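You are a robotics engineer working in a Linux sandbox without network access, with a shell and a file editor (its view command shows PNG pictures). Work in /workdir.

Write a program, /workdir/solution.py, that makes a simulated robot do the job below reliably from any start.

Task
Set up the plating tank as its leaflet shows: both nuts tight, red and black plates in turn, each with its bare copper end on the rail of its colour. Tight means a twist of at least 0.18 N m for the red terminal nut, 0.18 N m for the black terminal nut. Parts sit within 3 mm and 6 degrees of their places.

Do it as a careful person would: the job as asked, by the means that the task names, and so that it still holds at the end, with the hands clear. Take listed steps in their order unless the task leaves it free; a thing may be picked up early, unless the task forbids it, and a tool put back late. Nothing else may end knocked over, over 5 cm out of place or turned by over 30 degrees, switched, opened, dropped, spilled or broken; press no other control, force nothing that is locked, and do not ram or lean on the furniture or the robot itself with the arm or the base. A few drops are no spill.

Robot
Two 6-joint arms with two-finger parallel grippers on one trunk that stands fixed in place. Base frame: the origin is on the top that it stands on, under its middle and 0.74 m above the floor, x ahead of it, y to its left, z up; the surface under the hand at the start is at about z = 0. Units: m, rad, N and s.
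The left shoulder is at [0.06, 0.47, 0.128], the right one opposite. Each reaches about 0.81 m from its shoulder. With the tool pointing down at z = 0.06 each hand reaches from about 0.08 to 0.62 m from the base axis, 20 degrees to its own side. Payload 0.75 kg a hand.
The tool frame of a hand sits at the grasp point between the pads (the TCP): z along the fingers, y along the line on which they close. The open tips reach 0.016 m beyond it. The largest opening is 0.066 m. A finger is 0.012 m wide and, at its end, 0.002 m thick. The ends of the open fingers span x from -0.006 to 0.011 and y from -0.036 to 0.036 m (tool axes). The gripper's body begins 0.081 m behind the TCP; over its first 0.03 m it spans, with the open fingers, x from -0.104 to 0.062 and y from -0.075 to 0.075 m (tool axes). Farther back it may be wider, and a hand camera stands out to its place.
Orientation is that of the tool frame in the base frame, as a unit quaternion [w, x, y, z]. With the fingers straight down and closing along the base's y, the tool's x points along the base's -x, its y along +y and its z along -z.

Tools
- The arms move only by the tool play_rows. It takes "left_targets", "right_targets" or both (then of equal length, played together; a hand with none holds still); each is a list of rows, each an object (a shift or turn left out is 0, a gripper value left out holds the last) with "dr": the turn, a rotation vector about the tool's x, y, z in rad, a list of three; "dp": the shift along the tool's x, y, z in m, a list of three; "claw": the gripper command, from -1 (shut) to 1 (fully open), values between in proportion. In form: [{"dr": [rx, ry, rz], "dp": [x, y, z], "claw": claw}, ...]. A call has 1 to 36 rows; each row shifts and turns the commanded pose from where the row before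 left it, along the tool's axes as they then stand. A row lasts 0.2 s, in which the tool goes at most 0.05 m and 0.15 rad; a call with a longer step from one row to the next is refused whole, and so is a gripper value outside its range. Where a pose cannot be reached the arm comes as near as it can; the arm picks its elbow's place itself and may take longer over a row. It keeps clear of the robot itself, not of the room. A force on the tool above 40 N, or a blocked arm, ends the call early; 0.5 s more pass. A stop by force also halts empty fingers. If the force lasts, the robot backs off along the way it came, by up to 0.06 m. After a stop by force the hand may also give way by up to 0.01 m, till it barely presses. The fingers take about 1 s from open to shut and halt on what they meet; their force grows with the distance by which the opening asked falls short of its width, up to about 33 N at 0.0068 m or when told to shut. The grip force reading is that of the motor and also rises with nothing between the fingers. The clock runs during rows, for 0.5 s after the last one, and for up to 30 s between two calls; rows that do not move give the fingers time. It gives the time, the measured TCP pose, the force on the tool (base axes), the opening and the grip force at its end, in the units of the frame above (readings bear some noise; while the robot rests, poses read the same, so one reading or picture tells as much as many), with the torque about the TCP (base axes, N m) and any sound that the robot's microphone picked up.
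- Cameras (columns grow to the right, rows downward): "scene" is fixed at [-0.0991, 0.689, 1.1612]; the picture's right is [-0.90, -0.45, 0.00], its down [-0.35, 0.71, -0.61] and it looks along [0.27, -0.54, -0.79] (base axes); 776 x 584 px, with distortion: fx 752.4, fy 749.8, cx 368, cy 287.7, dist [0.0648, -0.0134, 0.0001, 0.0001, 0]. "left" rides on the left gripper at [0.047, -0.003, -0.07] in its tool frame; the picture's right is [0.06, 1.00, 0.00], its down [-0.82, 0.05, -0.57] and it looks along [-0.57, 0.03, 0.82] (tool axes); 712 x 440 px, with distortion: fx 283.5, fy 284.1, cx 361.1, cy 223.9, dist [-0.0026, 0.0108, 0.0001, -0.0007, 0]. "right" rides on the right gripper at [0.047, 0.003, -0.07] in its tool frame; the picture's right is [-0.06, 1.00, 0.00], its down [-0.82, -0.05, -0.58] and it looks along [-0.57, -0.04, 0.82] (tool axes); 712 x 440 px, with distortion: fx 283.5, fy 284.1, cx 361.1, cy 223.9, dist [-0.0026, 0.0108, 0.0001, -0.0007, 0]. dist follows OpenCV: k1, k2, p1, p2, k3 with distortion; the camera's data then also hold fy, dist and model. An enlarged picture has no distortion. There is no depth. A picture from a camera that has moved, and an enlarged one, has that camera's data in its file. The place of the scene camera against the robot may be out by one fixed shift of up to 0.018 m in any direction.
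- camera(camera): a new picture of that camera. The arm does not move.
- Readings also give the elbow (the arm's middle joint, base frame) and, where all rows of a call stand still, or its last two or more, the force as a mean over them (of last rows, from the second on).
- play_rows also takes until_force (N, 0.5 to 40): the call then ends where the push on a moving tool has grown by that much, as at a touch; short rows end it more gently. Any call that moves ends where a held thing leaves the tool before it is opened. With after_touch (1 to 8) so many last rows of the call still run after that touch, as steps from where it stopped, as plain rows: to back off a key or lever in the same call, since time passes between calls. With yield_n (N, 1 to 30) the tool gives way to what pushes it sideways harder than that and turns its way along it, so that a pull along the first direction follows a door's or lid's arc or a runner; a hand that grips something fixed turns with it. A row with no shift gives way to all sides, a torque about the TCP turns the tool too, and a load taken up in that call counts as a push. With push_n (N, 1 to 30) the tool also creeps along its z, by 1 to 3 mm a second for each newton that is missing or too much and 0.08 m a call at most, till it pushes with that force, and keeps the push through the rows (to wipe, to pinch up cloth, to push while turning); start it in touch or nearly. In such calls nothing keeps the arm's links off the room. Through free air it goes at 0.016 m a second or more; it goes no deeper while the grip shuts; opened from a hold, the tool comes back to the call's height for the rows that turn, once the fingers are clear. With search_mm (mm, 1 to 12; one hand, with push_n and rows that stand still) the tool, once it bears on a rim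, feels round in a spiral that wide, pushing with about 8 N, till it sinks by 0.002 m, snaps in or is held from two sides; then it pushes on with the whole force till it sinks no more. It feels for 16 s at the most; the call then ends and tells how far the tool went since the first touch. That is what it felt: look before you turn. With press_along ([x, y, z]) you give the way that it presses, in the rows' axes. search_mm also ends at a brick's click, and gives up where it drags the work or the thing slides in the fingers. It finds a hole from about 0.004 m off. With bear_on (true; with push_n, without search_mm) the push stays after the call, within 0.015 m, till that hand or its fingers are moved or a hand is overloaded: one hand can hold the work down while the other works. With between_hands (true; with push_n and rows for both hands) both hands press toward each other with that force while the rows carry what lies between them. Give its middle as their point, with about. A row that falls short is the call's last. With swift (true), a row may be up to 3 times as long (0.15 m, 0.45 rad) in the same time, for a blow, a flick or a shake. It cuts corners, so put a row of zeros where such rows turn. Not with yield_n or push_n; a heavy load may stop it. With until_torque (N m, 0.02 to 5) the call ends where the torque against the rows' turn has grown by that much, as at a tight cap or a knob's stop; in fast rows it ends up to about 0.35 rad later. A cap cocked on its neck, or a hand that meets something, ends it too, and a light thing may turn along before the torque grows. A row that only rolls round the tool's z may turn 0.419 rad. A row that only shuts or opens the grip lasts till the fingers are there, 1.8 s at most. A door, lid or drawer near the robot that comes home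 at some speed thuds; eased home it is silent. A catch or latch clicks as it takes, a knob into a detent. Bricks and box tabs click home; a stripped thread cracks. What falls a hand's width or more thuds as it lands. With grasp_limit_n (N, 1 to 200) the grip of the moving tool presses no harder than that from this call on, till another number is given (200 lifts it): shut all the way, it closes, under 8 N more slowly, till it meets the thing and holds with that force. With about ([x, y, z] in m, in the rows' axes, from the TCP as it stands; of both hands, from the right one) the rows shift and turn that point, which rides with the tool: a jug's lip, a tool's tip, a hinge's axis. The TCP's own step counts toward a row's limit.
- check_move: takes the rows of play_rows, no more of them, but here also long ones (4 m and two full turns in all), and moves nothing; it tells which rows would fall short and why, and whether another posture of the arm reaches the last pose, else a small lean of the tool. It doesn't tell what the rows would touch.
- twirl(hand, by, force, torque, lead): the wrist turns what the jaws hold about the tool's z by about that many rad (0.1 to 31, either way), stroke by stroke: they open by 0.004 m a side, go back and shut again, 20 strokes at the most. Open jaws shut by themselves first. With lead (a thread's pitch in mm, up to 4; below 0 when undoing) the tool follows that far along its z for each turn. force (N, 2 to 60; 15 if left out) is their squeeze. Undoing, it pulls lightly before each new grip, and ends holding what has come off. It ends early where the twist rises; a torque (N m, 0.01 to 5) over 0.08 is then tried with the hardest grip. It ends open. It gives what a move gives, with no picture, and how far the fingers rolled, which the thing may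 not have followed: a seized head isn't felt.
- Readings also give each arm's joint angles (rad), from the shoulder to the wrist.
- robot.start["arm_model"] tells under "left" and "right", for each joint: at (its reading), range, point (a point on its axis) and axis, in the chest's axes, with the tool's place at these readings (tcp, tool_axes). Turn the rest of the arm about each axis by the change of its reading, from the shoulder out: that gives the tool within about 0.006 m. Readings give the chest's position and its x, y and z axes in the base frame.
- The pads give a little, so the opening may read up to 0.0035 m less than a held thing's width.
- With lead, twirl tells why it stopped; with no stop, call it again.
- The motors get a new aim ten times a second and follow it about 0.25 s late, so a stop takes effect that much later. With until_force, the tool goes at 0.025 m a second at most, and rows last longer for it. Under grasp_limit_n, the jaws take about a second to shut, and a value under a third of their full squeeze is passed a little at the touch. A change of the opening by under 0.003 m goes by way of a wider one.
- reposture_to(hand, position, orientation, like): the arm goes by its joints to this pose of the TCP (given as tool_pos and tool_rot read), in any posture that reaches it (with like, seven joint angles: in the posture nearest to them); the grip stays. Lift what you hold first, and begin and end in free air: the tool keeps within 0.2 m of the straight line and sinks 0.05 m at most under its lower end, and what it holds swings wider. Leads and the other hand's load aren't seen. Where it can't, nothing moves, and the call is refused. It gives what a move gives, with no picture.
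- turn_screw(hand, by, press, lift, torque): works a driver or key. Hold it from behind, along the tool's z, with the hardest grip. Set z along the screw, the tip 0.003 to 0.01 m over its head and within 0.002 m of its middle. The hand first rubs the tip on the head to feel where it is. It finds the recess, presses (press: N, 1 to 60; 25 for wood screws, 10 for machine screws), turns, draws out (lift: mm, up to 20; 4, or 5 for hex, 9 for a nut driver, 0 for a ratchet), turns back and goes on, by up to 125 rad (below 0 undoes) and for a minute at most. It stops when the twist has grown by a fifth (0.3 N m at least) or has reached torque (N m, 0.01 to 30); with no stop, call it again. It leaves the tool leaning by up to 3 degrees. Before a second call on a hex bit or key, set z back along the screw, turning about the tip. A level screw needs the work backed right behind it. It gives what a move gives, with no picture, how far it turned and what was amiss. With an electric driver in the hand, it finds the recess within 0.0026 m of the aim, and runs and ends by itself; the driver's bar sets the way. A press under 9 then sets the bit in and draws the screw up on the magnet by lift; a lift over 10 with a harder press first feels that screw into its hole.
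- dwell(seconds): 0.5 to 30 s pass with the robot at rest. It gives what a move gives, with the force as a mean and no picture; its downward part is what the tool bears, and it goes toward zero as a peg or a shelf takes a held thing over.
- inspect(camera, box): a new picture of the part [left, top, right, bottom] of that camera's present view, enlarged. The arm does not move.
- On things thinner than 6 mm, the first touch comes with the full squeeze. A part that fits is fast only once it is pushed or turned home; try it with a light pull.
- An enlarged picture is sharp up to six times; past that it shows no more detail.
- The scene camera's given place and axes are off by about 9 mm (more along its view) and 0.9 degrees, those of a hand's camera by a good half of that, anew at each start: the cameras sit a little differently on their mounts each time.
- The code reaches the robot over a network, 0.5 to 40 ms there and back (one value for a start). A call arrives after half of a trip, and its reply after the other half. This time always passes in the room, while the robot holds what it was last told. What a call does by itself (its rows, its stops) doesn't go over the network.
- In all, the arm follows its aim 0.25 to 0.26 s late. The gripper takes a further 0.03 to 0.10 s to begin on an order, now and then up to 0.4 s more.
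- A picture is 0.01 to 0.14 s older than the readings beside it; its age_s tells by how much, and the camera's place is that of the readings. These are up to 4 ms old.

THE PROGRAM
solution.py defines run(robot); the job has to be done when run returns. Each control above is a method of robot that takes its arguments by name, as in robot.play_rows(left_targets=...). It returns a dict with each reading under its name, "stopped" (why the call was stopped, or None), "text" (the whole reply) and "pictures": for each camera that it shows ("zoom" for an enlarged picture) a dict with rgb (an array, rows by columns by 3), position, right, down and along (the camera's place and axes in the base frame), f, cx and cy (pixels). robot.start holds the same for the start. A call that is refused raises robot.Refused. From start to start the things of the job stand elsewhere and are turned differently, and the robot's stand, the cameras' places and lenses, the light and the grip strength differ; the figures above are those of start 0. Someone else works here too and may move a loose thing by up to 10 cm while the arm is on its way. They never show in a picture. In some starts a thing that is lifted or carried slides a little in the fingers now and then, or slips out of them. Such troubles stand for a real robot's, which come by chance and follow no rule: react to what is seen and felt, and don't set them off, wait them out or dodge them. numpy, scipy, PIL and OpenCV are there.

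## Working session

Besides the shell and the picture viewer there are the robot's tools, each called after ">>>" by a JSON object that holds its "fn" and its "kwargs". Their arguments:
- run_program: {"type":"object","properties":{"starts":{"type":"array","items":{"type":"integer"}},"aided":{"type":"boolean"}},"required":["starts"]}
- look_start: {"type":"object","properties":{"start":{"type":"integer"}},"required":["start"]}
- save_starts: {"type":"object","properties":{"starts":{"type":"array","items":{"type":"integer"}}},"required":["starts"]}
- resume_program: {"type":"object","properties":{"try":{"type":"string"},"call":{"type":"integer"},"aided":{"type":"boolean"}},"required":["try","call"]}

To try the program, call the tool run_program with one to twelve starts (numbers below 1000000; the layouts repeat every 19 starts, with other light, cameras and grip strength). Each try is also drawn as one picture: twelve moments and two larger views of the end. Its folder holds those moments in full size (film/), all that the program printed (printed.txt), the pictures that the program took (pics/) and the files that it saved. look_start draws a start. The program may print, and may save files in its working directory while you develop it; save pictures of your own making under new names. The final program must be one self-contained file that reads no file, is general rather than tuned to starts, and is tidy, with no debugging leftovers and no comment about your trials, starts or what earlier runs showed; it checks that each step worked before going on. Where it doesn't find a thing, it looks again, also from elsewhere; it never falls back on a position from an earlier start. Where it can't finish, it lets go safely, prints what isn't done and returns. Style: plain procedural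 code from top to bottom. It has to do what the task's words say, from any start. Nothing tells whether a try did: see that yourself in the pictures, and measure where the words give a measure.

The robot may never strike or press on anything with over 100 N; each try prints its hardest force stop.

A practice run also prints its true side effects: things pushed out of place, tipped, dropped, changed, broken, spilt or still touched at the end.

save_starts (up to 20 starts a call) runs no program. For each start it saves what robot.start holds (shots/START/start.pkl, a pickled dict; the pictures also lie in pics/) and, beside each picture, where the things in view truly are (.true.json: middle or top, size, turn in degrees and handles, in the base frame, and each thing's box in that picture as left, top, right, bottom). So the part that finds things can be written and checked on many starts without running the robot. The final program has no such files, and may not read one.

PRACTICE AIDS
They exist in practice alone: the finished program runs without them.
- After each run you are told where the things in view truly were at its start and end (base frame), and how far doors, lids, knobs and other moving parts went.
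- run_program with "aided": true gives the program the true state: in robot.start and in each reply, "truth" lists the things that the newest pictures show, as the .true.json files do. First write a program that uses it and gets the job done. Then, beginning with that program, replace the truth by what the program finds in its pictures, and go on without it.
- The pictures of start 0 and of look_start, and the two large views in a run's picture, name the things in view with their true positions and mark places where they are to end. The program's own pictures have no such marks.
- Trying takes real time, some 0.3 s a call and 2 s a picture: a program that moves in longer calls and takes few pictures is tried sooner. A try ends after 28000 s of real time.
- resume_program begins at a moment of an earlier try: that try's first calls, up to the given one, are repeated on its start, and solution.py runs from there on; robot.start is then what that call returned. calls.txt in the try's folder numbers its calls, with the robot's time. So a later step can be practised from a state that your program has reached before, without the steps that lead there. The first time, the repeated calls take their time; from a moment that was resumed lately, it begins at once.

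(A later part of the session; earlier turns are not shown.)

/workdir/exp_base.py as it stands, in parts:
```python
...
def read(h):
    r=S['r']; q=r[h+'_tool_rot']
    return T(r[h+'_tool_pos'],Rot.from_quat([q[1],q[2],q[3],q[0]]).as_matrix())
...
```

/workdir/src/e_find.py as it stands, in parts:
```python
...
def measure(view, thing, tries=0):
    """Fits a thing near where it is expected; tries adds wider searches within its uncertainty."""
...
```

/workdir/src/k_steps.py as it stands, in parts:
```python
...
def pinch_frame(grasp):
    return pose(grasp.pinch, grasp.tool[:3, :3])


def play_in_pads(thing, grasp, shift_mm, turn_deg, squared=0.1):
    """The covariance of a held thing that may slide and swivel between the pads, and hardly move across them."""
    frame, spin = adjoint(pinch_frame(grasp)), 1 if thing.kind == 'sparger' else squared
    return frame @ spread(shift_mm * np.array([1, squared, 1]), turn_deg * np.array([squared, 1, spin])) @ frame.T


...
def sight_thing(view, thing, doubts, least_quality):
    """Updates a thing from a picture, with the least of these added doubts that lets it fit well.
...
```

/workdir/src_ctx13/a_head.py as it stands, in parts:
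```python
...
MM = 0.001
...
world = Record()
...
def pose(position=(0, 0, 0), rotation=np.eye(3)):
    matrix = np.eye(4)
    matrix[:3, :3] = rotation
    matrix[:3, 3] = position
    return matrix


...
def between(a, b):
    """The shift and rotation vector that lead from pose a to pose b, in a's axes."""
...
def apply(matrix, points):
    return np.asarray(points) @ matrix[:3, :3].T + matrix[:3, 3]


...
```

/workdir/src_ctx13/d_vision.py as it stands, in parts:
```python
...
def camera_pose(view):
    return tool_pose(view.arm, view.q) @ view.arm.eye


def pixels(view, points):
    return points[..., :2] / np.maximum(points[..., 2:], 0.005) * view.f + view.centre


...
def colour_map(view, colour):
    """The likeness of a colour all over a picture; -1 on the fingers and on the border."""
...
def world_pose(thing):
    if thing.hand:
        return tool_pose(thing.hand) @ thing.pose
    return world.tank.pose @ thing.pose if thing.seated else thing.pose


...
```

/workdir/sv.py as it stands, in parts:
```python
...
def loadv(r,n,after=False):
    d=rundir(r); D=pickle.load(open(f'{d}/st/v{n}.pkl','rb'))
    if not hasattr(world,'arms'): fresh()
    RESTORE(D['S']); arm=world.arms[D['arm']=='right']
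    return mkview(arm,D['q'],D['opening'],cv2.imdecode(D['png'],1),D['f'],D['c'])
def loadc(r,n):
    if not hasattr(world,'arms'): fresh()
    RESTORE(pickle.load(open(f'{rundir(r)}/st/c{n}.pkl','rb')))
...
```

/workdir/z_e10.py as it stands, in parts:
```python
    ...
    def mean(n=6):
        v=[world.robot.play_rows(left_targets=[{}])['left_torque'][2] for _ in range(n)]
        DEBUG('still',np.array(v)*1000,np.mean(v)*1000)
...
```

View /workdir/v/a.png

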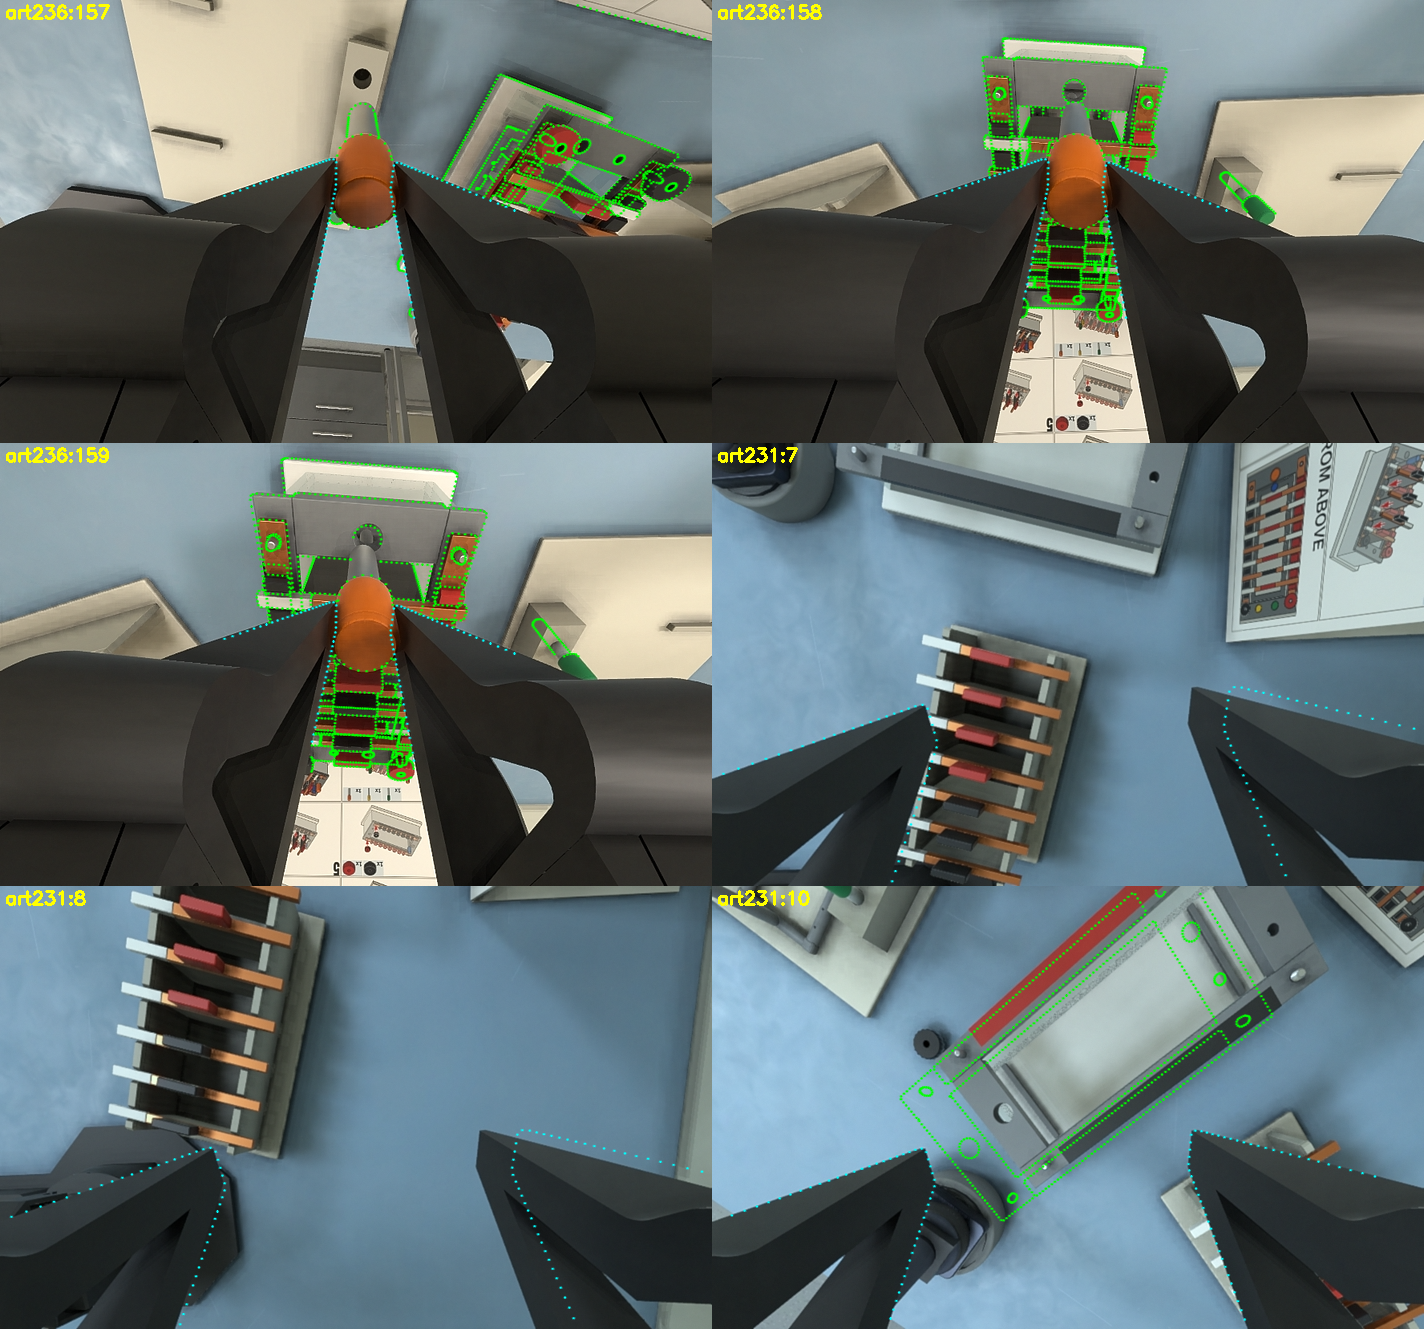

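```bash
cd /workdir; sed -n 20,48p src/d_vision.py; sed -n 108,202p src/d_vision.py; grep -n -A16 "^COLOURS\|^PALETTE" src/*.py | cut -d- -f3- | head -30; sed -n 28,110p runs/044_start231/debug.txt | grep -v follow | cut -c1-100 | head -40
```

```text
def likeness(rgb, colour):
    """How well pixels match the colours with these indices, from 0 to 1."""
    level = np.log(rgb + 8)
    red, green, blue = level[..., 0], level[..., 1], level[..., 2]
    tone, total = TONE_TABLE[colour], 0
    for k, value in enumerate((red - green, green - blue, np.maximum(np.maximum(red, green), blue))):
        total = total + np.maximum(abs(value - tone[..., k]) / tone[..., k + 3] - 0.7, 0) ** 2
    return np.exp(-0.5 * total)


def colour_map(view, colour):
    """The likeness of a colour all over a picture; -1 on the fingers and on the border."""
    if colour not in view.maps:
        smooth = cv2.GaussianBlur(view.image, (0, 0), 0.7)
        found = likeness(smooth, colour)
        if colour == COLOUR['grey']:
            # In dim light the tray is as grey as the sparger on it, which is still the darker of the two.
            level = np.log(smooth.max(2) + 8)
            usual = cv2.GaussianBlur(level * found, (0, 0), 12) / (cv2.GaussianBlur(found, (0, 0), 12) + 1e-6)
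            found = found * (1 - np.tanh((level - usual - 0.03) / 0.06)) / 2
        found = cv2.GaussianBlur(found, (0, 0), 0.8)
        for solid in view.fingers.solids:
            corners = pixels(view, apply(inv(view.arm.eye), solid.corners)).round().astype('i4')
            cv2.fillConvexPoly(found, cv2.convexHull(corners), -1)
        view.maps[colour] = cv2.rectangle(found, (0, 0), tuple(view.size - 1), -1)
    return view.maps[colour]

def find_edges(view, uv, normal, inner, outer, reach):
    """For each outline point: the offset along its normal to the likeliest edge, and that edge's score."""
    steps = np.arange(-reach - 2, reach + 2.1)
    line = uv[:, None] + normal[:, None] * steps[:, None]
    tangent = (normal[:, ::-1] * [1, -1])[:, None]
    profile = sum(cv2.remap(view.image, (line + tangent * side).astype('f4'), None, cv2.INTER_LINEAR,
                            borderMode=cv2.BORDER_REPLICATE) for side in (-1.5, 0, 1.5)) / 3
    slope = norm(profile[:, 2:] - profile[:, :-2], axis=2)
    before, here, after = slope[:, :-2], slope[:, 1:-1], slope[:, 2:]
    inner, outer = inner[:, None], outer[:, None]
    beyond = np.where(outer >= 0, likeness(profile[:, 4:], outer), 1)
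    beyond *= np.where(inner < COLOUR['grey'], 1 - 0.7 * likeness(profile[:, 4:], inner), 1)
    beyond *= (inner != COLOUR['pit']) | (profile[:, :-4].sum(2) < 0.8 * profile[:, 4:].sum(2))
    # In shadow a surface is darker than its tone, and its edges are weaker.
    gain = np.clip(90 / profile.mean((1, 2), keepdims=True), 1, 2)
    own = np.maximum(likeness(profile[:, :-4], inner), likeness(profile[:, :-4] * gain, inner))
    score = here / (here + 25 / gain[:, 0]) * own * (0.15 * (inner != COLOUR['pit']) + 0.85 * beyond)
    score *= ((here >= before) & (here > after) & (here > 7)) * np.exp(-0.7 * (steps[2:-2] / reach) ** 2)
    best = np.arange(len(uv)), score.argmax(1)
    curve = before[best] - 2 * here[best] + after[best] - 1e-6
    return steps[2:-2][best[1]] + np.clip(0.5 * (before[best] - after[best]) / curve, -0.5, 0.5), score[best]


def find_dots(view, uv, reach):
    """For each of these places: the way to the likeliest small dark spot, and that spot's score."""
    if 'dots' not in view.maps:
        down, right = np.gradient(cv2.GaussianBlur(np.log(view.image.sum(2) + 24), (0, 0), 1.0))
        (yy, xy), xx = np.gradient(down), np.gradient(right, axis=1)
        view.maps['dots'] = np.maximum(xx + yy - np.hypot(xx - yy, 2 * xy), 0)
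    ways = np.mgrid[-reach:reach + 0.1:0.5, -reach:reach + 0.1:0.5].reshape(2, -1).T
    found = cv2.remap(view.maps['dots'], (uv[:, None] + ways).astype('f4'), None, cv2.INTER_CUBIC)
    found *= np.exp(-0.7 * (ways ** 2).sum(1) / reach ** 2)
    top = found.max(1, keepdims=True)
    weights = np.maximum(found - 0.6 * top, 1e-9) * (norm(ways - ways[found.argmax(1), None], axis=2) < 2)
    return weights @ ways / weights.sum(1, keepdims=True), 6 * top[:, 0]


def fit_shape(view, shape, start, expected, covariance, others, reaches=(9, 5, 3, 3)):
    """Fits a shape's pose in the camera's frame to a picture, given a prior, with edges sought so many pixels wide.

    It tells the lengths of outline that should show (shown) and that do (seen; with steel and holes: support), their
    ratio (quality), how closely they fit (snug), and the squared standard distance from the prior (surprise).
    """
    placed, prior = start, inv(covariance)
    for turn, reach in enumerate(reaches):
        if turn % 2 == 0:
            index, normal, length, beyond = outline(view, shape, placed, others)
            points = shape.points[index]
            if len(index) < 8:
                return Record(placed=placed, quality=0.0, seen=0.0, support=0.0, shown=0.0, snug=0.0, surprise=0.0)
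        uv = pixels(view, apply(placed, points))
        offset, score = find_edges(view, uv, normal, shape.colour[index], beyond, reach)
        dots = shape.colour[index] == COLOUR['dot']
        if dots.any():
            ways, score[dots] = find_dots(view, pixels(view, apply(placed, shape.middles[index[dots]])), reach)
            offset[dots] = (ways * normal[dots]).sum(1)
        target = uv + normal * offset[:, None]
        trust = np.minimum(score / 0.3, 1) * (score > 0.04) * np.minimum(length / (3 * MM), 1) * (1 + 7 * dots)
        for step in range(5):
            there = apply(placed, points)
            miss = ((target - pixels(view, there)) * normal).sum(1)
            pull = np.c_[normal, -(normal * there[:, :2]).sum(1) / there[:, 2]] * view.f / there[:, 2:] @ placed[:3, :3]
            jacobian = np.c_[pull, np.cross(points, pull)]
            weight = trust / (1 + (miss / max(0.7, reach / 2 * 0.7 ** step)) ** 2) ** 2
            information = jacobian.T @ (jacobian * weight[:, None])
            gradient = jacobian.T @ (weight * miss) - prior @ between(expected, placed)
            placed = placed @ twist(np.linalg.solve(information + prior, gradient))
    agrees = (abs(miss) < np.maximum(1.2, 0.55 * MM * view.f / there[:, 2])) & (score > 0.08)
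    snug = np.average(np.exp(-miss ** 2) * agrees, weights=length * (shape.colour[index] != COLOUR['steel']) + 1e-9)
    support = (length * (1 + 3 * dots))[agrees].sum()
    length = length * ((shape.colour[index] < COLOUR['steel']) + 4 * dots * agrees)
    seen, shown, delta = length[agrees].sum(), length.sum(), between(expected, placed)
    return Record(placed=placed, information=information, delta=delta, surprise=delta @ prior @ delta, snug=snug,
                  support=support, quality=seen / (shown + 1e-9), seen=seen, shown=shown, uv=pixels(view, there), ok=agrees, index=index, miss=miss, mm=there[:, 2] / view.f / MM, score=score, beyond=beyond)


def mark_scores(view, marks, rotations, positions):
    """How well colour marks agree with a picture, for arrays of poses in the camera's frame."""
    total = 1
    for colour, points, wanted in marks:
        there = (points @ np.swapaxes(rotations, -1, -2).astype('f4')) + positions[..., None, :].astype('f4')
        scale = np.float32(view.f) / np.maximum(there[..., 2], 0.005)
        u, v = (np.clip(there[..., k] * scale + np.float32(view.centre[k] + 0.5), 0, view.size[k] - 1).astype('i4')
                for k in (0, 1))
        value = colour_map(view, colour)[v, u]
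        agreement = np.where(value < 0, 0.4, value if wanted else 1 - value).mean(-1)
        total = total * (0.05 + 0.95 * agreement if wanted else 0.25 + 0.75 * agreement)
    return total


# ---------------------------------------------------------------- the filter

# The state holds six errors each for an arm's joints, its shoulder's pose and its camera's; then six for each thing.
ARM_STATES = 18

cand tank 0.7 0.0 0.18 0.26 0.5 13.94 [ 0.3 -0.1  0.1]
cand tank 0.65 0.0 0.31 0.4 0.81 50.3 [ 0.2 -0.   0.1]
cand tank 0.54 0.0 0.38 0.44 0.65 1.77 [0.3 0.1 0.1]
found tank 0.73 0.81 1.58
view 10 right call 31 [178.2 -50.7 329.9]
track tank right 0.82 1.19 3.13 [ 37.   4.   6.  -1. -73.  -6.] [25. 21. 15. 52. 45. 64.]
view 11 left call 36 [237.1  33.2 343.3]
track tank left 0.99 1.63 1.5 [ 1. -0.  2. -3.  6. -2.] [ 3.  3.  2.  8.  8. 16.]
track tank left 0.82 1.61 0.3 [-0. -0.  0.  1.  1.  1.] [1. 1. 1. 6. 6. 5.]
track tank left 0.83 0.8 3.95 [ 2. -2. -0. -3.  2. 13.] [ 3.  3.  5. 13. 10. 14.]
track tank right 0.95 1.47 2.58 [ -4.  -1.  -3. -18.   0.   1.] [ 4.  3.  3. 14. 10. 11.]
track tank right 0.73 0.75 26.72 [ 2.  1.  2. 35.  4. -0.] [3. 2. 2. 8. 7. 6.]
cand red plate 1 0.68 0.0 0.2 0.29 0.1 1.67 [0.3 0.4 0.1]
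cand red plate 1 0.68 0.0 0.21 0.29 0.1 0.12 [0.3 0.4 0.1]
cand red plate 1 0.67 0.0 0.19 0.26 0.09 0.09 [0.3 0.3 0.1]
cand red plate 1 0.65 0.0 0.16 0.21 0.07 0.88 [0.2 0.3 0.1]
cand red plate 1 0.65 0.0 0.17 0.22 0.08 2.3 [0.2 0.3 0.1]
cand red plate 1 0.61 0.0 0.2 0.26 0.07 0.06 [0.3 0.4 0.1]
cand red plate 1 0.6 0.0 0.16 0.21 0.06 0.21 [0.2 0.4 0.1]
cand red plate 1 0.54 0.0 0.14 0.2 0.07 0.55 [0.3 0.3 0.1]
cand red plate 1 0.54 0.0 0.16 0.22 0.07 2.43 [0.3 0.4 0.1]
cand red plate 1 0.53 0.0 0.22 0.28 0.09 1.26 [0.2 0.3 0.1]
cand red plate 1 0.53 0.0 0.14 0.2 0.07 0.88 [0.3 0.4 0.1]
cand red plate 1 0.5 0.0 0.13 0.19 0.06 0.36 [0.3 0.4 0.1]
cand red plate 1 0.5 0.0 0.15 0.2 0.06 0.04 [0.3 0.4 0.1]
cand red plate 1 0.48 0.0 0.14 0.19 0.07 0.4 [0.2 0.3 0.1]
cand red plate 1 0.47 0.0 0.13 0.17 0.05 0.29 [0.2 0.3 0.1]
cand red plate 1 0.46 0.0 0.72 0.79 0.24 2.02 [ 0.2 -0.2  0.1]
cand red plate 1 0.45 0.0 0.14 0.18 0.06 0.1 [0.3 0.3 0.1]
cand red plate 1 0.44 0.0 0.21 0.27 0.09 0.72 [0.2 0.3 0.1]
cand red plate 1 0.43 0.0 0.17 0.23 0.06 0.03 [0.2 0.4 0.1]
cand red plate 1 0.43 0.0 0.27 0.31 0.11 5.69 [0.3 0.4 0.1]
found red plate 1 0.57 0.79 0.24
track red plate 1 left 0.61 0.13 0.94 [ -2.   1.  -1.   1.  -3. -11.] [ 4.  3.  3. 10. 13. 17.]
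track red plate 1 right 0.91 0.26 1.76 [ 2. -1. -0. -0. -1.  8.] [ 2.  2.  2.  7.  9. 12.]
track red plate 1 right 0.61 0.02 2.76 [-3. -1.  1. -2.  2.  0.] [ 2.  2.  2.  8. 10.  7.]
cand red plate 2 0.68 0.0 0.22 0.29 0.1 1.42 [0.3 0.4 0.1]
cand red plate 2 0.67 0.0 0.21 0.29 0.1 0.14 [0.3 0.4 0.1]
cand red plate 2 0.67 0.0 0.18 0.25 0.09 0.12 [0.3 0.3 0.1]
cand red plate 2 0.65 0.0 0.15 0.2 0.07 0.96 [0.2 0.3 0.1]
```

```bash
cd /workdir; export OMP_NUM_THREADS=1 OPENBLAS_NUM_THREADS=1; sed -n 5,13p src/d_vision.py; grep -n -B2 -A12 "^TONES" src/*.py | cut -d- -f3- | head -24; sed -n '/^def plate_shape/,/^def /p;/^def probe_shape/,/^def /p' src/b_shapes.py; sed -n '/^def tank_shape/,/^def /p' src/b_shapes.py | grep -A5 marks
```

```text
def take_view(arm, crop=WIDE_BOX):
    picture = world.robot.inspect(camera=arm.name, box=crop)['pictures']['zoom']
    return Record(arm=arm, q=arm.q, image=picture['rgb'].astype('f4'), size=np.array(picture['rgb'].shape[1::-1]),
                  f=picture['f'], centre=np.array([picture['cx'], picture['cy']]), maps={},
                  fingers=make_shape(finger_solids(arm.opening / MM), step=2))


# Mean and width of log(red / green), log(green / blue) and log brightness of each surface. The last four may have any
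# colour: a small dark spot, a hole darker than its rim, any hole, and a surface that only hides what is behind it.
src/b_shapes.py:5:TONES = {
    'red': (1.0, 0.19, 5.05, 0.2, 0.14, 0.5),
    'copper': (0.53, 0.58, 4.95, 0.13, 0.17, 0.55),
    'orange': (0.65, 0.97, 5.3, 0.13, 0.25, 0.4),
    'yellow': (0.2, 1.45, 5.3, 0.12, 0.4, 0.4),
    'green': (-0.68, 0.52, 4.75, 0.22, 0.14, 0.45),
    'blue': (-0.34, -0.42, 4.8, 0.15, 0.1, 0.45),
    'black': (0.06, 0.11, 3.95, 0.085, 0.09, 0.5),
    'ivory': (0.05, 0.12, 5.1, 0.08, 0.11, 0.55),
    'grey': (0.03, 0.08, 4.65, 0.08, 0.08, 0.33),
    'white': (0.05, 0.12, 5.35, 0.08, 0.11, 0.33),
    'steel': (0, 0, 4.8, 0.2, 0.2, 1.2),
    'dot': (0, 0, 4.5, 9, 9, 9),
def plate_shape(colour):
    """Origin: the middle of the bar's underside; +x: the bare copper end."""
    tab = box(-15.8, 15.8, -3.05, 3.05, 7.1, 26.5) + box(-14.9, 14.9, -3.95, 3.95, 7.1, 26.5)
    solids = [('copper', box(-30.5, 62, -3.85, 3.85, 0, 7.1)), ('white', box(-62, -30.5, -3.85, 3.85, 0, 7.1)),
              (colour, tab + box(-14, 14, -2.15, 2.15, 7.1, 27.4)),
              ('steel', box(-38, 38, -1.1, 1.1, -63, 0) + box(-34, 34, -1.1, 1.1, -69, 0))]
    marks = [(colour, [(x, 0, 22) for x in (0, -12, 12)], True), ('copper', [(x, 0, 4) for x in (28, 43, 58)], True),
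             ('white', [(x, 0, 4) for x in (-36, -47, -58)], True), ('copper', [(68, 0, 4), (-36, 0, 4)], False)]
    return make_shape(solids, marks)


def probe_shape(colour, cap, stem):
def probe_shape(colour, cap, stem):
    """Origin: the tip."""
    solids = [(colour, lathe(0, 0, [(cap, 60), (cap, 87.7), (cap - 1.5, 90)])),
              ('steel', lathe(0, 0, [(stem - 1.35, 0), (stem, 2), (stem, 60)], 16))]
    marks = [(colour, [(0, 0, 86), (0, 0, 65)] + ring(cap - 3, 76, 4), True), (colour, ring(cap + 9, 76, 6), False)]
    return make_shape(solids, marks)


def leaflet_shape():
    marks = [('red', [(x, 53, 0) for x in xs], True), ('black', [(x, -53, 0) for x in xs], True),
             ('red', [(-97, 56, 0), (97, 56, 0)], False),
             ('red', [(x, y, 0) for x in xs[1::2] for y in (40, 66)], False)]
    return make_shape(solids, marks)


def sparger_shape():
```

```bash
cd /workdir; export OMP_NUM_THREADS=1 OPENBLAS_NUM_THREADS=1; cat > t59.py <<'EOF'
from sv import *
import re
def tone(px):
    l=np.log(np.median(np.array(px).reshape(-1,3),0)+8); return [l[0]-l[1],l[1]-l[2],l.max()]
def samp(v,t,pts):
    uv=pixels(v,apply(inv(camera_pose(v))@world_pose(t),np.array(pts)*MM)).round().astype(int)
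    m=colour_map(v,0); return [v.image[y,x] for x,y in uv if 3<x<v.size[0]-3 and 3<y<v.size[1]-3 and m[y,x]>=0]
rows=[]
for r in sorted(glob.glob('runs/02[79]_*')+glob.glob('runs/03[28]_*')+glob.glob('runs/044_*')):
    c=min(int(re.findall(r'c(\d+)',f)[-1]) for f in glob.glob(r+'/st/c*.pkl'))
    V=[loadv(r,n) for n in range(1,12)]; loadc(r,c)
    for name,top,vs in (('R',V[9],V[5:9]),('L',V[10],V[:4])):
        grey=tone(samp(top,world.tank,[(x,y,0) for x in (-118,-96,96,118) for y in (-30,-20,0,20,30)]))
        floor=tone(samp(top,world.tank,[(x,y,-80) for x in (-40,-20,0,20,40) for y in (-10,0,10)]))
        fing=tone(np.vstack([v.image[cv2.erode((colour_map(v,0)<0).astype('u1'),np.ones((15,15)))>0] for v in vs]))
        P=[t for t in world.things if t.kind=='plate' and t.pose is not None]
        w=sum([samp(v,t,[(x,0,7) for x in (-40,-47,-54)]) for v in vs for t in P],[])
        cu=sum([samp(v,t,[(x,0,7) for x in (40,47,54)]) for v in vs for t in P],[])
        if len(w)>6 and len(cu)>6: rows.append((r[5:]+name,grey+floor+fing+tone(w)+tone(cu)))
A=np.array([x for _,x in rows]); pickle.dump(rows,open('v/t59.pkl','wb'))
print(len(A)); N='grey floor fing white copper'.split()
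for k,n in enumerate(N): print(n,'mean',A[:,3*k:3*k+3].mean(0).round(3),'sd',A[:,3*k:3*k+3].std(0).round(3),'min',A[:,3*k:3*k+3].min(0).round(2),'max',A[:,3*k:3*k+3].max(0).round(2))
for k in range(3):
    print('by',N[k],*[(N[j],(A[:,3*j:3*j+3]-A[:,3*k:3*k+3]).std(0).round(3)) for j in range(5) if j!=k])
for n,x in rows:
    if '231' in n: print(n,np.round(x,2))
EOF
python t59.py
```

```text
64
grey mean [0.033 0.082 4.643] sd [0.033 0.037 0.132] min [-0.06 -0.02  4.36] max [0.1  0.15 5.01]
floor mean [0.058 0.118 5.145] sd [0.03  0.038 0.176] min [-0.02  0.04  4.74] max [0.11 0.19 5.53]
fing mean [0.036 0.105 3.708] sd [0.035 0.038 0.115] min [-0.05  0.    3.47] max [0.1  0.17 4.01]
white mean [0.046 0.098 5.353] sd [0.03  0.034 0.096] min [-0.03  0.02  5.12] max [0.11 0.16 5.57]
copper mean [0.542 0.615 4.992] sd [0.033 0.054 0.123] min [0.45 0.5  4.74] max [0.61 0.72 5.29]
by grey ('floor', array([0.011, 0.024, 0.143], dtype=float32)) ('fing', array([0.012, 0.016, 0.112], dtype=float32)) ('white', array([0.009, 0.014, 0.106], dtype=float32)) ('copper', array([0.011, 0.035, 0.126], dtype=float32))
by floor ('grey', array([0.011, 0.024, 0.143], dtype=float32)) ('fing', array([0.013, 0.025, 0.141], dtype=float32)) ('white', array([0.009, 0.022, 0.146], dtype=float32)) ('copper', array([0.012, 0.042, 0.163], dtype=float32))
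by fing ('grey', array([0.012, 0.016, 0.112], dtype=float32)) ('floor', array([0.013, 0.025, 0.141], dtype=float32)) ('white', array([0.013, 0.013, 0.054], dtype=float32)) ('copper', array([0.013, 0.033, 0.077], dtype=float32))
```

```bash
cd /workdir; cat > t60.py <<'EOF'
import glob,re,numpy as np,collections
rows=[]
for r in sorted(glob.glob('runs/029_*')+glob.glob('runs/03[28]_*')+glob.glob('runs/044_*')):
    L=open(r+'/debug.txt').read().split('\n'); blk=[]; prev=None; pq=0
    for i,l in enumerate(L):
        if l.startswith('view'): blk=[]; v=l.split()[1]
        elif l.startswith('gripped'): prev=None
        elif 'has slid' in l: prev=np.zeros(6)
        elif l.startswith('sight') and 'tank' not in l:
            m=re.match(r'sight (.*?) (\d) ([\d.]+) ([\d.]+) ([\d.]+) ([\d.]+)',re.sub(r'plate \d','plate',l)); blk.append((float(m[3]),float(m[5]),float(m[6]))); kind=m[1].split()[-1]
        elif l.startswith('slid') and blk:
            s=np.array(l[l.index('[')+1:l.index(']')].split(),float)
            d=s if prev is None else s-prev
            if len(blk)>1 and kind!='nut' and (np.linalg.norm(d[:3])>(3.5 if prev is None else 1.8) or abs(d[4])>60):
                nxt=next((x for x in L[i:] if x.startswith('left') or x.startswith('gripped')),'? ? ?'); left=re.search(r' (-?[\d.]+) \[',nxt)
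                rows.append((kind,'%s %s:%s pq %s q0 %.2f su %2.0f -> %.2f sup x%.1f d %s piv %d left %s'%(kind,r[-3:],v,'  - ' if prev is None else '%.2f'%pq,blk[0][0],blk[0][2],max(blk[1:])[0],max(blk[1:])[1]/(blk[0][1]+1e-3),d[[0,2]].round(1),d[4],left[1] if nxt.startswith('left') else '-')))
            prev=s; pq=max(blk)[0] if np.linalg.norm(d[:3])>1 else blk[0][0]; blk=[]
for k,x in sorted(rows): print(x)
EOF
python t60.py | cut -c1-110
```

```text
heater 200:148 pq   -  q0 0.68 su  0 -> 0.74 sup x1.0 d [2.8 2.7] piv 14 left 0.4
heater 219:148 pq   -  q0 0.45 su  0 -> 0.47 sup x1.0 d [-2.5 -3.3] piv 7 left 0.02
heater 236:158 pq 0.78 q0 0.71 su  0 -> 0.87 sup x1.0 d [-1.9  3.6] piv 102 left 55.36
heater 236:180 pq 0.83 q0 0.41 su  0 -> 0.75 sup x2.3 d [0.  0.3] piv -77 left -
heater 236:194 pq   -  q0 0.55 su  0 -> 0.69 sup x1.6 d [-1.3  1.6] piv -61 left -1.82
heater 236:195 pq 0.69 q0 0.60 su  5 -> 0.75 sup x1.1 d [-1.7  6.7] piv 76 left -1.82
plate 172:128 pq 0.99 q0 0.72 su  1 -> 0.94 sup x1.3 d [-0.6  1.9] piv 18 left 0.41
plate 172:136 pq 0.82 q0 0.18 su  6 -> 0.88 sup x2.7 d [0.1 5.6] piv 0 left 0.37
plate 172:155 pq 0.89 q0 0.68 su  3 -> 0.90 sup x1.3 d [-2.4  5.3] piv 5 left -0.0
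plate 179:112 pq 0.82 q0 0.57 su  2 -> 0.87 sup x1.5 d [0.4 4.3] piv 50 left -0.84
plate 179:138 pq 0.90 q0 0.74 su 19 -> 0.95 sup x1.1 d [-1.3  4.2] piv 97 left 0.51
plate 179:147 pq 0.87 q0 0.52 su 20 -> 0.86 sup x1.8 d [0.4 5. ] piv -19 left 0.27
plate 180:172 pq 0.91 q0 0.58 su  0 -> 0.95 sup x1.4 d [-3.8  5.9] piv 0 left 0.48
plate 181:108 pq 0.91 q0 0.65 su  1 -> 0.82 sup x1.3 d [0.8 4.4] piv 9 left 0.23
plate 181:92 pq 0.99 q0 0.71 su  2 -> 0.89 sup x1.2 d [0.5 3. ] piv 41 left 3.22
plate 182:181 pq 0.87 q0 0.32 su  3 -> 0.86 sup x2.5 d [0.8 5.7] piv -2 left 0.29
plate 183:106 pq 0.83 q0 0.80 su 19 -> 0.86 sup x1.2 d [0.8 3.3] piv 3 left 0.17
plate 183:124 pq 0.85 q0 0.54 su 15 -> 0.81 sup x1.6 d [0.6 4.8] piv -8 left -0.13
plate 191:147 pq 0.99 q0 0.66 su  0 -> 0.98 sup x1.4 d [-0.7  5.6] piv 53 left 0.23
plate 191:153 pq 0.94 q0 0.69 su  0 -> 0.94 sup x1.4 d [-0.6  3. ] piv -1 left 0.23
plate 191:161 pq 0.72 q0 0.66 su  9 -> 0.82 sup x1.3 d [0.  3.9] piv -1 left -0.29
plate 194:135 pq   -  q0 0.75 su  1 -> 0.84 sup x1.1 d [-2.   3.1] piv 0 left -0.07
plate 195:118 pq   -  q0 0.74 su  1 -> 0.92 sup x1.2 d [-1.9  3. ] piv -10 left 57.4
plate 195:129 pq 0.93 q0 0.60 su  0 -> 0.82 sup x1.2 d [-0.7  0.3] piv 157 left -
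plate 195:130 pq 0.60 q0 0.62 su  1 -> 0.93 sup x1.5 d [1.9 2.8] piv 14 left -
plate 195:162 pq 0.78 q0 0.67 su  0 -> 0.79 sup x1.3 d [ 0.4 -2.2] piv -9 left 0.54
plate 195:83 pq 0.79 q0 0.56 su  0 -> 0.82 sup x1.4 d [2.5 3.4] piv -28 left -2.09
plate 195:84 pq 0.82 q0 0.50 su  0 -> 0.84 sup x1.5 d [1.1 7.7] piv 32 left -2.09
plate 197:134 pq 0.83 q0 0.38 su  3 -> 0.83 sup x2.3 d [-1.1  7.2] piv 48 left 0.27
plate 197:161 pq 0.78 q0 0.16 su  3 -> 0.64 sup x2.8 d [0.9 5.4] piv 0 left 0.26
plate 197:168 pq 0.83 q0 0.38 su  3 -> 0.83 sup x2.2 d [-1.1  6.5] piv 71 left -0.16
plate 197:172 pq 0.74 q0 0.71 su  0 -> 0.82 sup x1.3 d [ 1.3 -0.1] piv -84 left -0.16
plate 200:105 pq 0.98 q0 0.65 su  0 -> 0.93 sup x1.5 d [0.  4.5] piv 15 left 0.27
plate 200:140 pq 0.86 q0 0.69 su 13 -> 0.88 sup x1.2 d [-1.7  5.1] piv 72 left -0.15
plate 200:141 pq 0.88 q0 0.78 su  1 -> 0.87 sup x1.4 d [ 1.6 -1. ] piv -68 left -0.15
plate 214:100 pq 0.76 q0 0.62 su  0 -> 0.84 sup x1.5 d [1.9 1.6] piv -29 left 12.26
plate 214:130 pq 0.78 q0 0.54 su  1 -> 0.77 sup x1.4 d [-1.   4.4] piv -7 left 0.12
plate 214:81 pq 0.86 q0 0.70 su  0 -> 0.81 sup x1.1 d [4.6 9.1] piv 167 left 52.12
plate 216:117 pq 0.86 q0 0.15 su  4 -> 0.86 sup x3.4 d [0.  5.3] piv -1 left -0.0
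plate 216:128 pq 0.76 q0 0.64 su  9 -> 0.81 sup x1.3 d [0.1 3.6] piv 0 left -0.05
plate 217:157 pq 0.85 q0 0.56 su 14 -> 0.85 sup x1.7 d [0.2 4.7] piv -29 left 0.42
plate 224:131 pq 0.68 q0 0.51 su  2 -> 0.76 sup x1.3 d [-1.5  6. ] piv 0 left -0.07
plate 224:88 pq   -  q0 0.33 su  1 -> 0.90 sup x2.4 d [1.9 5.8] piv -1 left 0.58
plate 227:123 pq 0.92 q0 0.66 su  2 -> 0.86 sup x1.2 d [-0.3  4.4] piv 81 left 3.58
plate 227:133 pq 0.90 q0 0.62 su  3 -> 0.91 sup x1.3 d [0.  3.2] piv 68 left 1.33
plate 228:112 pq   -  q0 0.80 su 11 -> 0.80 sup x1.0 d [1.3 4.3] piv 2 left 0.13
plate 228:137 pq 0.87 q0 0.64 su 23 -> 0.87 sup x1.5 d [0.5 4.4] piv -12 left 0.09
probe 183:165 pq 0.84 q0 0.76 su  0 -> 0.86 sup x1.1 d [-0.9  2.1] piv 72 left 58.05
rail 179:26 pq 0.72 q0 0.52 su  3 -> 0.75 sup x1.4 d [-0.3  3.7] piv -50 left 0.68
sparger 172:15 pq   -  q0 0.98 su 19 -> 0.98 sup x1.0 d [-0.9  5.7] piv 6 left 0.04
sparger 172:26 pq 0.95 q0 0.91 su 48 -> 0.91 sup x1.0 d [-0.1  4.1] piv -28 left -0.41
sparger 172:30 pq 0.97 q0 0.79 su 77 -> 0.80 sup x1.0 d [-0.2  6.3] piv -26 left -0.41
sparger 173:16 pq 0.98 q0 0.92 su 18 -> 0.92 sup x1.0 d [-0.1  2.4] piv 3 left 0.09
sparger 179:15 pq   -  q0 0.56 su 12 -> 0.99 sup x2.4 d [-1.4  7.2] piv 9 left 0.5
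sparger 180:16 pq 0.93 q0 0.77 su  0 -> 0.92 sup x1.2 d [ 1.5 -3.7] piv 17 left 0.37
sparger 180:19 pq 0.72 q0 0.73 su  1 -> 0.86 sup x1.2 d [-1.1  2.2] piv -6 left 0.37
sparger 191:16 pq 0.99 q0 0.63 su 31 -> 0.98 sup x2.4 d [-1.   7.4] piv -29 left -0.21
sparger 191:25 pq 0.98 q0 0.97 su 49 -> 0.97 sup x1.0 d [0.5 3.4] piv -26 left 0.22
sparger 191:53 pq 0.93 q0 0.98 su 33 -> 0.98 sup x1.0 d [0.  3.4] piv 34 left -0.06
```

```bash
cd /workdir; export OMP_NUM_THREADS=1 OPENBLAS_NUM_THREADS=1; cat > t61.py <<'EOF'
from sv import *
import off
E='236:158 183:165 214:81 214:100 195:118 195:129 195:83 195:84 179:112 179:138 181:92 191:147 197:134 197:168 200:140 227:123 227:133 217:157 172:136 224:88'.split()
for e in E:
    r,n=e.split(':'); out=[]
    for sw in (1,0.3,0.12,0.04):
        v=loadv(r,int(n)); arm=v.arm; t,g=arm.held,arm.grasp; world.random=np.random.default_rng(0); p0=t.pose
        d=[play_in_pads(t,g,s,tu*sw,q) for s,tu,q in ((0.4,0.6,0.2),(2,4,0.4),(5,12,0.3))]
        sight_thing(v,t,d,0.45); f=measure(v,t); s=between(p0@pinch_frame(g),t.pose@pinch_frame(g))*1000
        out.append('q%.2f s%3.0f (%4.1f %4.1f %4d)'%(f.quality,f.support*1000,s[0],s[2],s[4]))
    print(e.ljust(8),t.kind[:3],str(g.lean).rjust(3),str(g.yaw).rjust(3),' | '.join(out))
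EOF
python t61.py
```

```text
236:158  pro   0   0 q0.77 s 61 ( 0.4 -0.6   -2) | q0.72 s 61 ( 0.2 -0.2    0) | q0.77 s 63 ( 0.2 -0.2    0) | q0.77 s 64 ( 0.2 -0.2    0)
183:165  pro -24 270 q0.92 s 91 (-0.9  2.1   71) | q0.76 s 76 ( 0.0  0.2    1) | q0.76 s 76 ( 0.0  0.2    1) | q0.76 s 76 ( 0.0  0.2    1)
214:81   pla -32   0 q0.68 s 67 (-0.1  0.3   -6) | q0.69 s 66 (-0.1  0.3   -3) | q0.69 s 66 (-0.1  0.3   -3) | q0.69 s 66 (-0.1  0.3   -3)
214:100  pla -32   0 q0.77 s 82 ( 1.8  1.7  -29) | q0.86 s 89 ( 0.5  3.4  -12) | q0.77 s 82 (-1.2  5.6   -7) | q0.73 s 77 (-0.0  4.0    0)
195:118  pla -24   0 q0.90 s120 (-1.9  3.6  -11) | q0.95 s124 (-2.0  3.8  -10) | q0.96 s126 (-2.0  3.7  -10) | q0.94 s123 (-2.0  3.7  -10)
195:129  pla -24   0 q0.80 s 95 (-0.7  0.4  157) | q0.81 s 97 (-0.8  0.8  155) | q0.59 s 82 ( 0.1 -0.1    0) | q0.60 s 84 ( 0.1 -0.1    0)
195:83   pla -24   0 q0.82 s106 ( 2.5  3.5  -28) | q0.78 s102 ( 2.7  1.9   -9) | q0.94 s117 ( 2.9  5.8    0) | q0.89 s111 ( 2.6  6.3   -2)
195:84   pla -24   0 q0.84 s114 ( 1.1  7.7   32) | q0.80 s109 ( 1.5  6.0   23) | q0.82 s112 ( 1.0  8.1   27) | q0.75 s101 ( 1.0  8.2   -2)
179:112  pla   8   0 q0.94 s129 ( 0.5  4.4   47) | q0.81 s148 ( 1.1  3.5   11) | q0.85 s122 ( 1.0  3.9   -1) | q0.84 s121 ( 1.1  3.8   -5)
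179:138  pla  -8 270 q0.87 s311 ( 0.4  4.0  -15) | q0.86 s308 ( 0.4  4.0  -15) | q0.86 s311 ( 0.4  4.1  -13) | q0.86 s311 ( 0.2  4.2   -9)
181:92   pla   0 180 q0.89 s141 ( 0.4  3.1   39) | q0.92 s151 ( 0.3  3.9   26) | q0.83 s137 ( 0.8  2.5   -2) | q0.83 s137 ( 0.8  2.6   -1)
191:147  pla  16 180 q0.96 s173 (-0.7  5.6   53) | q0.96 s169 (-0.7  5.7   45) | q0.94 s166 (-0.8  6.0   46) | q0.84 s167 (-0.5  8.2    6)
197:134  pla   0  90 q0.75 s260 (-0.0  6.5    0) | q0.75 s258 (-0.0  6.5    0) | q0.76 s264 (-0.0  6.5    0) | q0.76 s264 (-0.0  6.5    0)
197:168  pla   0  90 q0.75 s263 ( 0.0  6.4    0) | q0.74 s257 ( 0.0  6.4    0) | q0.75 s257 ( 0.0  6.4    0) | q0.74 s257 ( 0.0  6.4    0)
200:140  pla   0  90 q0.86 s303 ( 0.1  3.8    0) | q0.86 s303 ( 0.1  3.8    0) | q0.86 s303 ( 0.1  3.8    0) | q0.86 s303 ( 0.0  3.9    0)
227:123  pla   8 180 q0.88 s168 (-0.3  4.5   83) | q0.92 s199 (-0.5  9.0    3) | q0.94 s204 (-0.7  9.2   20) | q0.89 s194 (-0.5  8.9    2)
227:133  pla   8 180 q0.87 s176 ( 0.0  3.2   68) | q0.95 s201 (-0.1  5.8   28) | q0.95 s204 (-0.5  6.8   21) | q0.95 s206 (-0.4  7.5    8)
217:157  pla  -8  90 q0.84 s284 ( 0.2  4.7  -29) | q0.86 s285 ( 0.1  4.7  -28) | q0.87 s289 (-0.1  4.9  -21) | q0.83 s252 (-0.5  5.5   -2)
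172:136  pla   0 270 q0.88 s297 ( 0.1  5.6    0) | q0.88 s299 ( 0.1  5.6    0) | q0.88 s299 ( 0.1  5.7    0) | q0.86 s296 ( 0.1  5.7    0)
224:88   pla -24 270 q0.89 s374 ( 1.9  5.7   -1) | q0.89 s374 ( 1.9  5.7   -1) | q0.89 s374 ( 1.9  5.7   -1) | q0.89 s374 ( 1.9  5.7   -1)
```

```bash
cd /workdir; awk '/===== heater/{f=1} f' runs/044_start236/debug.txt | grep "^left\|^slid\|TROUBLE\|^plan\|gripped\|^placed\|^view" | awk '/^view/{v=$2; p=$0; next} {print v, $0}' | cut -c1-100 | sed -n '18,75p' | grep -v "slid" ; awk '/^view 19[4-9] /{f=1} /^view 20[1-9] /{f=0} f' runs/044_start236/debug.txt | grep "^view\|^slid\|sight heater" | cut -c1-90; export OMP_NUM_THREADS=1; python sv.py runs/044_start236 z0.7 179 181 195 197
```

```text
166 left heater 55.24 [ 0.6  0.1 55.5 15.   3.5 -2. ]
167 left heater 55.1 [-1.1  0.2 55.4 10.9 10.9 -3.4]
168 left heater 55.3 [-0.4  2.6 55.4 13.3  4.5  0.3]
169 left heater 55.36 [-1.3  1.2 55.4 17.   4.1  4.2]
170 left heater 55.21 [ 0.2  1.1 55.3 14.6  5.   2. ]
170 TROUBLE the heater does not go in
170 plan heater left 0 0 0.51 direct
174 left heater 34.19 [  3.5  -2.8  34.3 -16.2 -15.3   5. ]
177 left heater 33.84 [  3.6  -0.6  34.1 -11.1 -10.1   6.8]
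179 left heater 33.82 [  3.9  -2.1  34.   -8.7 -13.4   4.5]
190 plan heater left -48 180 23.75 direct
193 gripped heater 18.7 19.8 [ 0.5  0.3  0.  -0.5  0.9 -2.1] 26.5
195 plan heater left -48 180 6.41 direct
197 left heater -1.82 [ 0.  -0.5 -2.1 -1.  -0.2 -2.5]
198 placed heater 8.24 2.89 [  -4.4    2.8    2.5  -16.5  -49.  -787.7]
198 TROUBLE the heater is 8.2 mm and 3 degrees off its place
view 194 left call 1448 [540.3 549.2 168.4]
sight heater 0 0.55 0.03 0.03 0.23 [ 1.1 -0.1  0.4  0.1 -6.7 -0. ] [ 3.  1.  2. 11. 37. 11
sight heater 1 0.61 0.04 0.04 4.13 [ -4.9   0.1  -1.1   1.2 111.4   0.5] [ 7.  3.  3. 30. 
sight heater 2 0.69 0.05 0.05 0.66 [  6.7   2.4  -0.3  37.8 -59.2   4.4] [ 17.   5.   5.  
slid [ -1.3  -0.4   1.6 -27.9 -61.7  24.4]
view 195 left call 1450 [133.5  26.1 238.6]
sight heater 0 0.6 0.05 0.07 4.79 [ -5.7   0.2  -2.1   4.1 136.4   4.5] [ 4.  1.  1. 14. 7
sight heater 1 0.7 0.06 0.08 8.27 [ 0.2  4.1 -3.3 60.7 80.3  6. ] [ 7.  3.  2. 31. 98. 68.
sight heater 2 0.75 0.06 0.08 1.28 [ -9.2  -1.1  -1.4 -17.7 179.4   4.9] [ 18.   5.   5.  
slid [ -3.   -0.8   8.3 -74.4  15.   62.2]
view 196 left call 1453 [116.7  45.4 237.6]
sight heater 0 0.55 0.04 0.07 0.28 [ 0.6 -0.1 -0.1  1.4 -1.8 -1.1] [ 3.  1.  1.  8. 40. 68
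sight heater 1 0.62 0.05 0.07 0.47 [  2.5   0.5  -0.3  11.2 -21.1   2.8] [ 7.  2.  2. 29. 
sight heater 2 0.57 0.05 0.08 1.67 [  15.1    1.1    0.1   31.9 -157.4    3.6] [ 17.   5. 
slid [-0.2 -0.1  0.3  0.2 -2.   1.7]
view 197 left call 1458 [116.5  45.  192.1]
sight heater 0 0.6 0.05 0.06 0.22 [-0.1  0.1  0.2 -0.7  2.6 -3. ] [ 3.  1.  1.  7. 33. 67.
sight heater 1 0.63 0.05 0.07 0.1 [-0.9  0.1  0.3 -1.5 14.7 -5.4] [ 6.  2.  2. 29. 77. 73.
sight heater 2 0.63 0.05 0.07 0.02 [ 0.1  0.2  0.2  0.7  4.5 -7.2] [ 17.   5.   5.  64. 21
slid [-0.3 -0.1  0.3  2.6  0.5  3.1]
view 198 left call 1480 [114.8  43.7 178. ]
sight heater 0 0.32 0.02 0.02 0.01 [ 0.   0.1 -0.   0.5  1.8  0. ] [ 1.  1.  1. 27. 27. 27
sight heater 1 0.36 0.02 0.02 1.28 [ -1.3   0.   -1.7   4.5 -20.4   0.9] [ 2.  2.  2. 32. 
sight heater 2 0.67 0.04 0.04 2.03 [ -5.2  -0.6   2.5   4.5 -50.7   0. ] [ 5.  5.  5. 59. 
view 199 left call 1484 [283.8  34.8 335.2]
view 200 left call 1486 [298.7 199.9 343.6]
```

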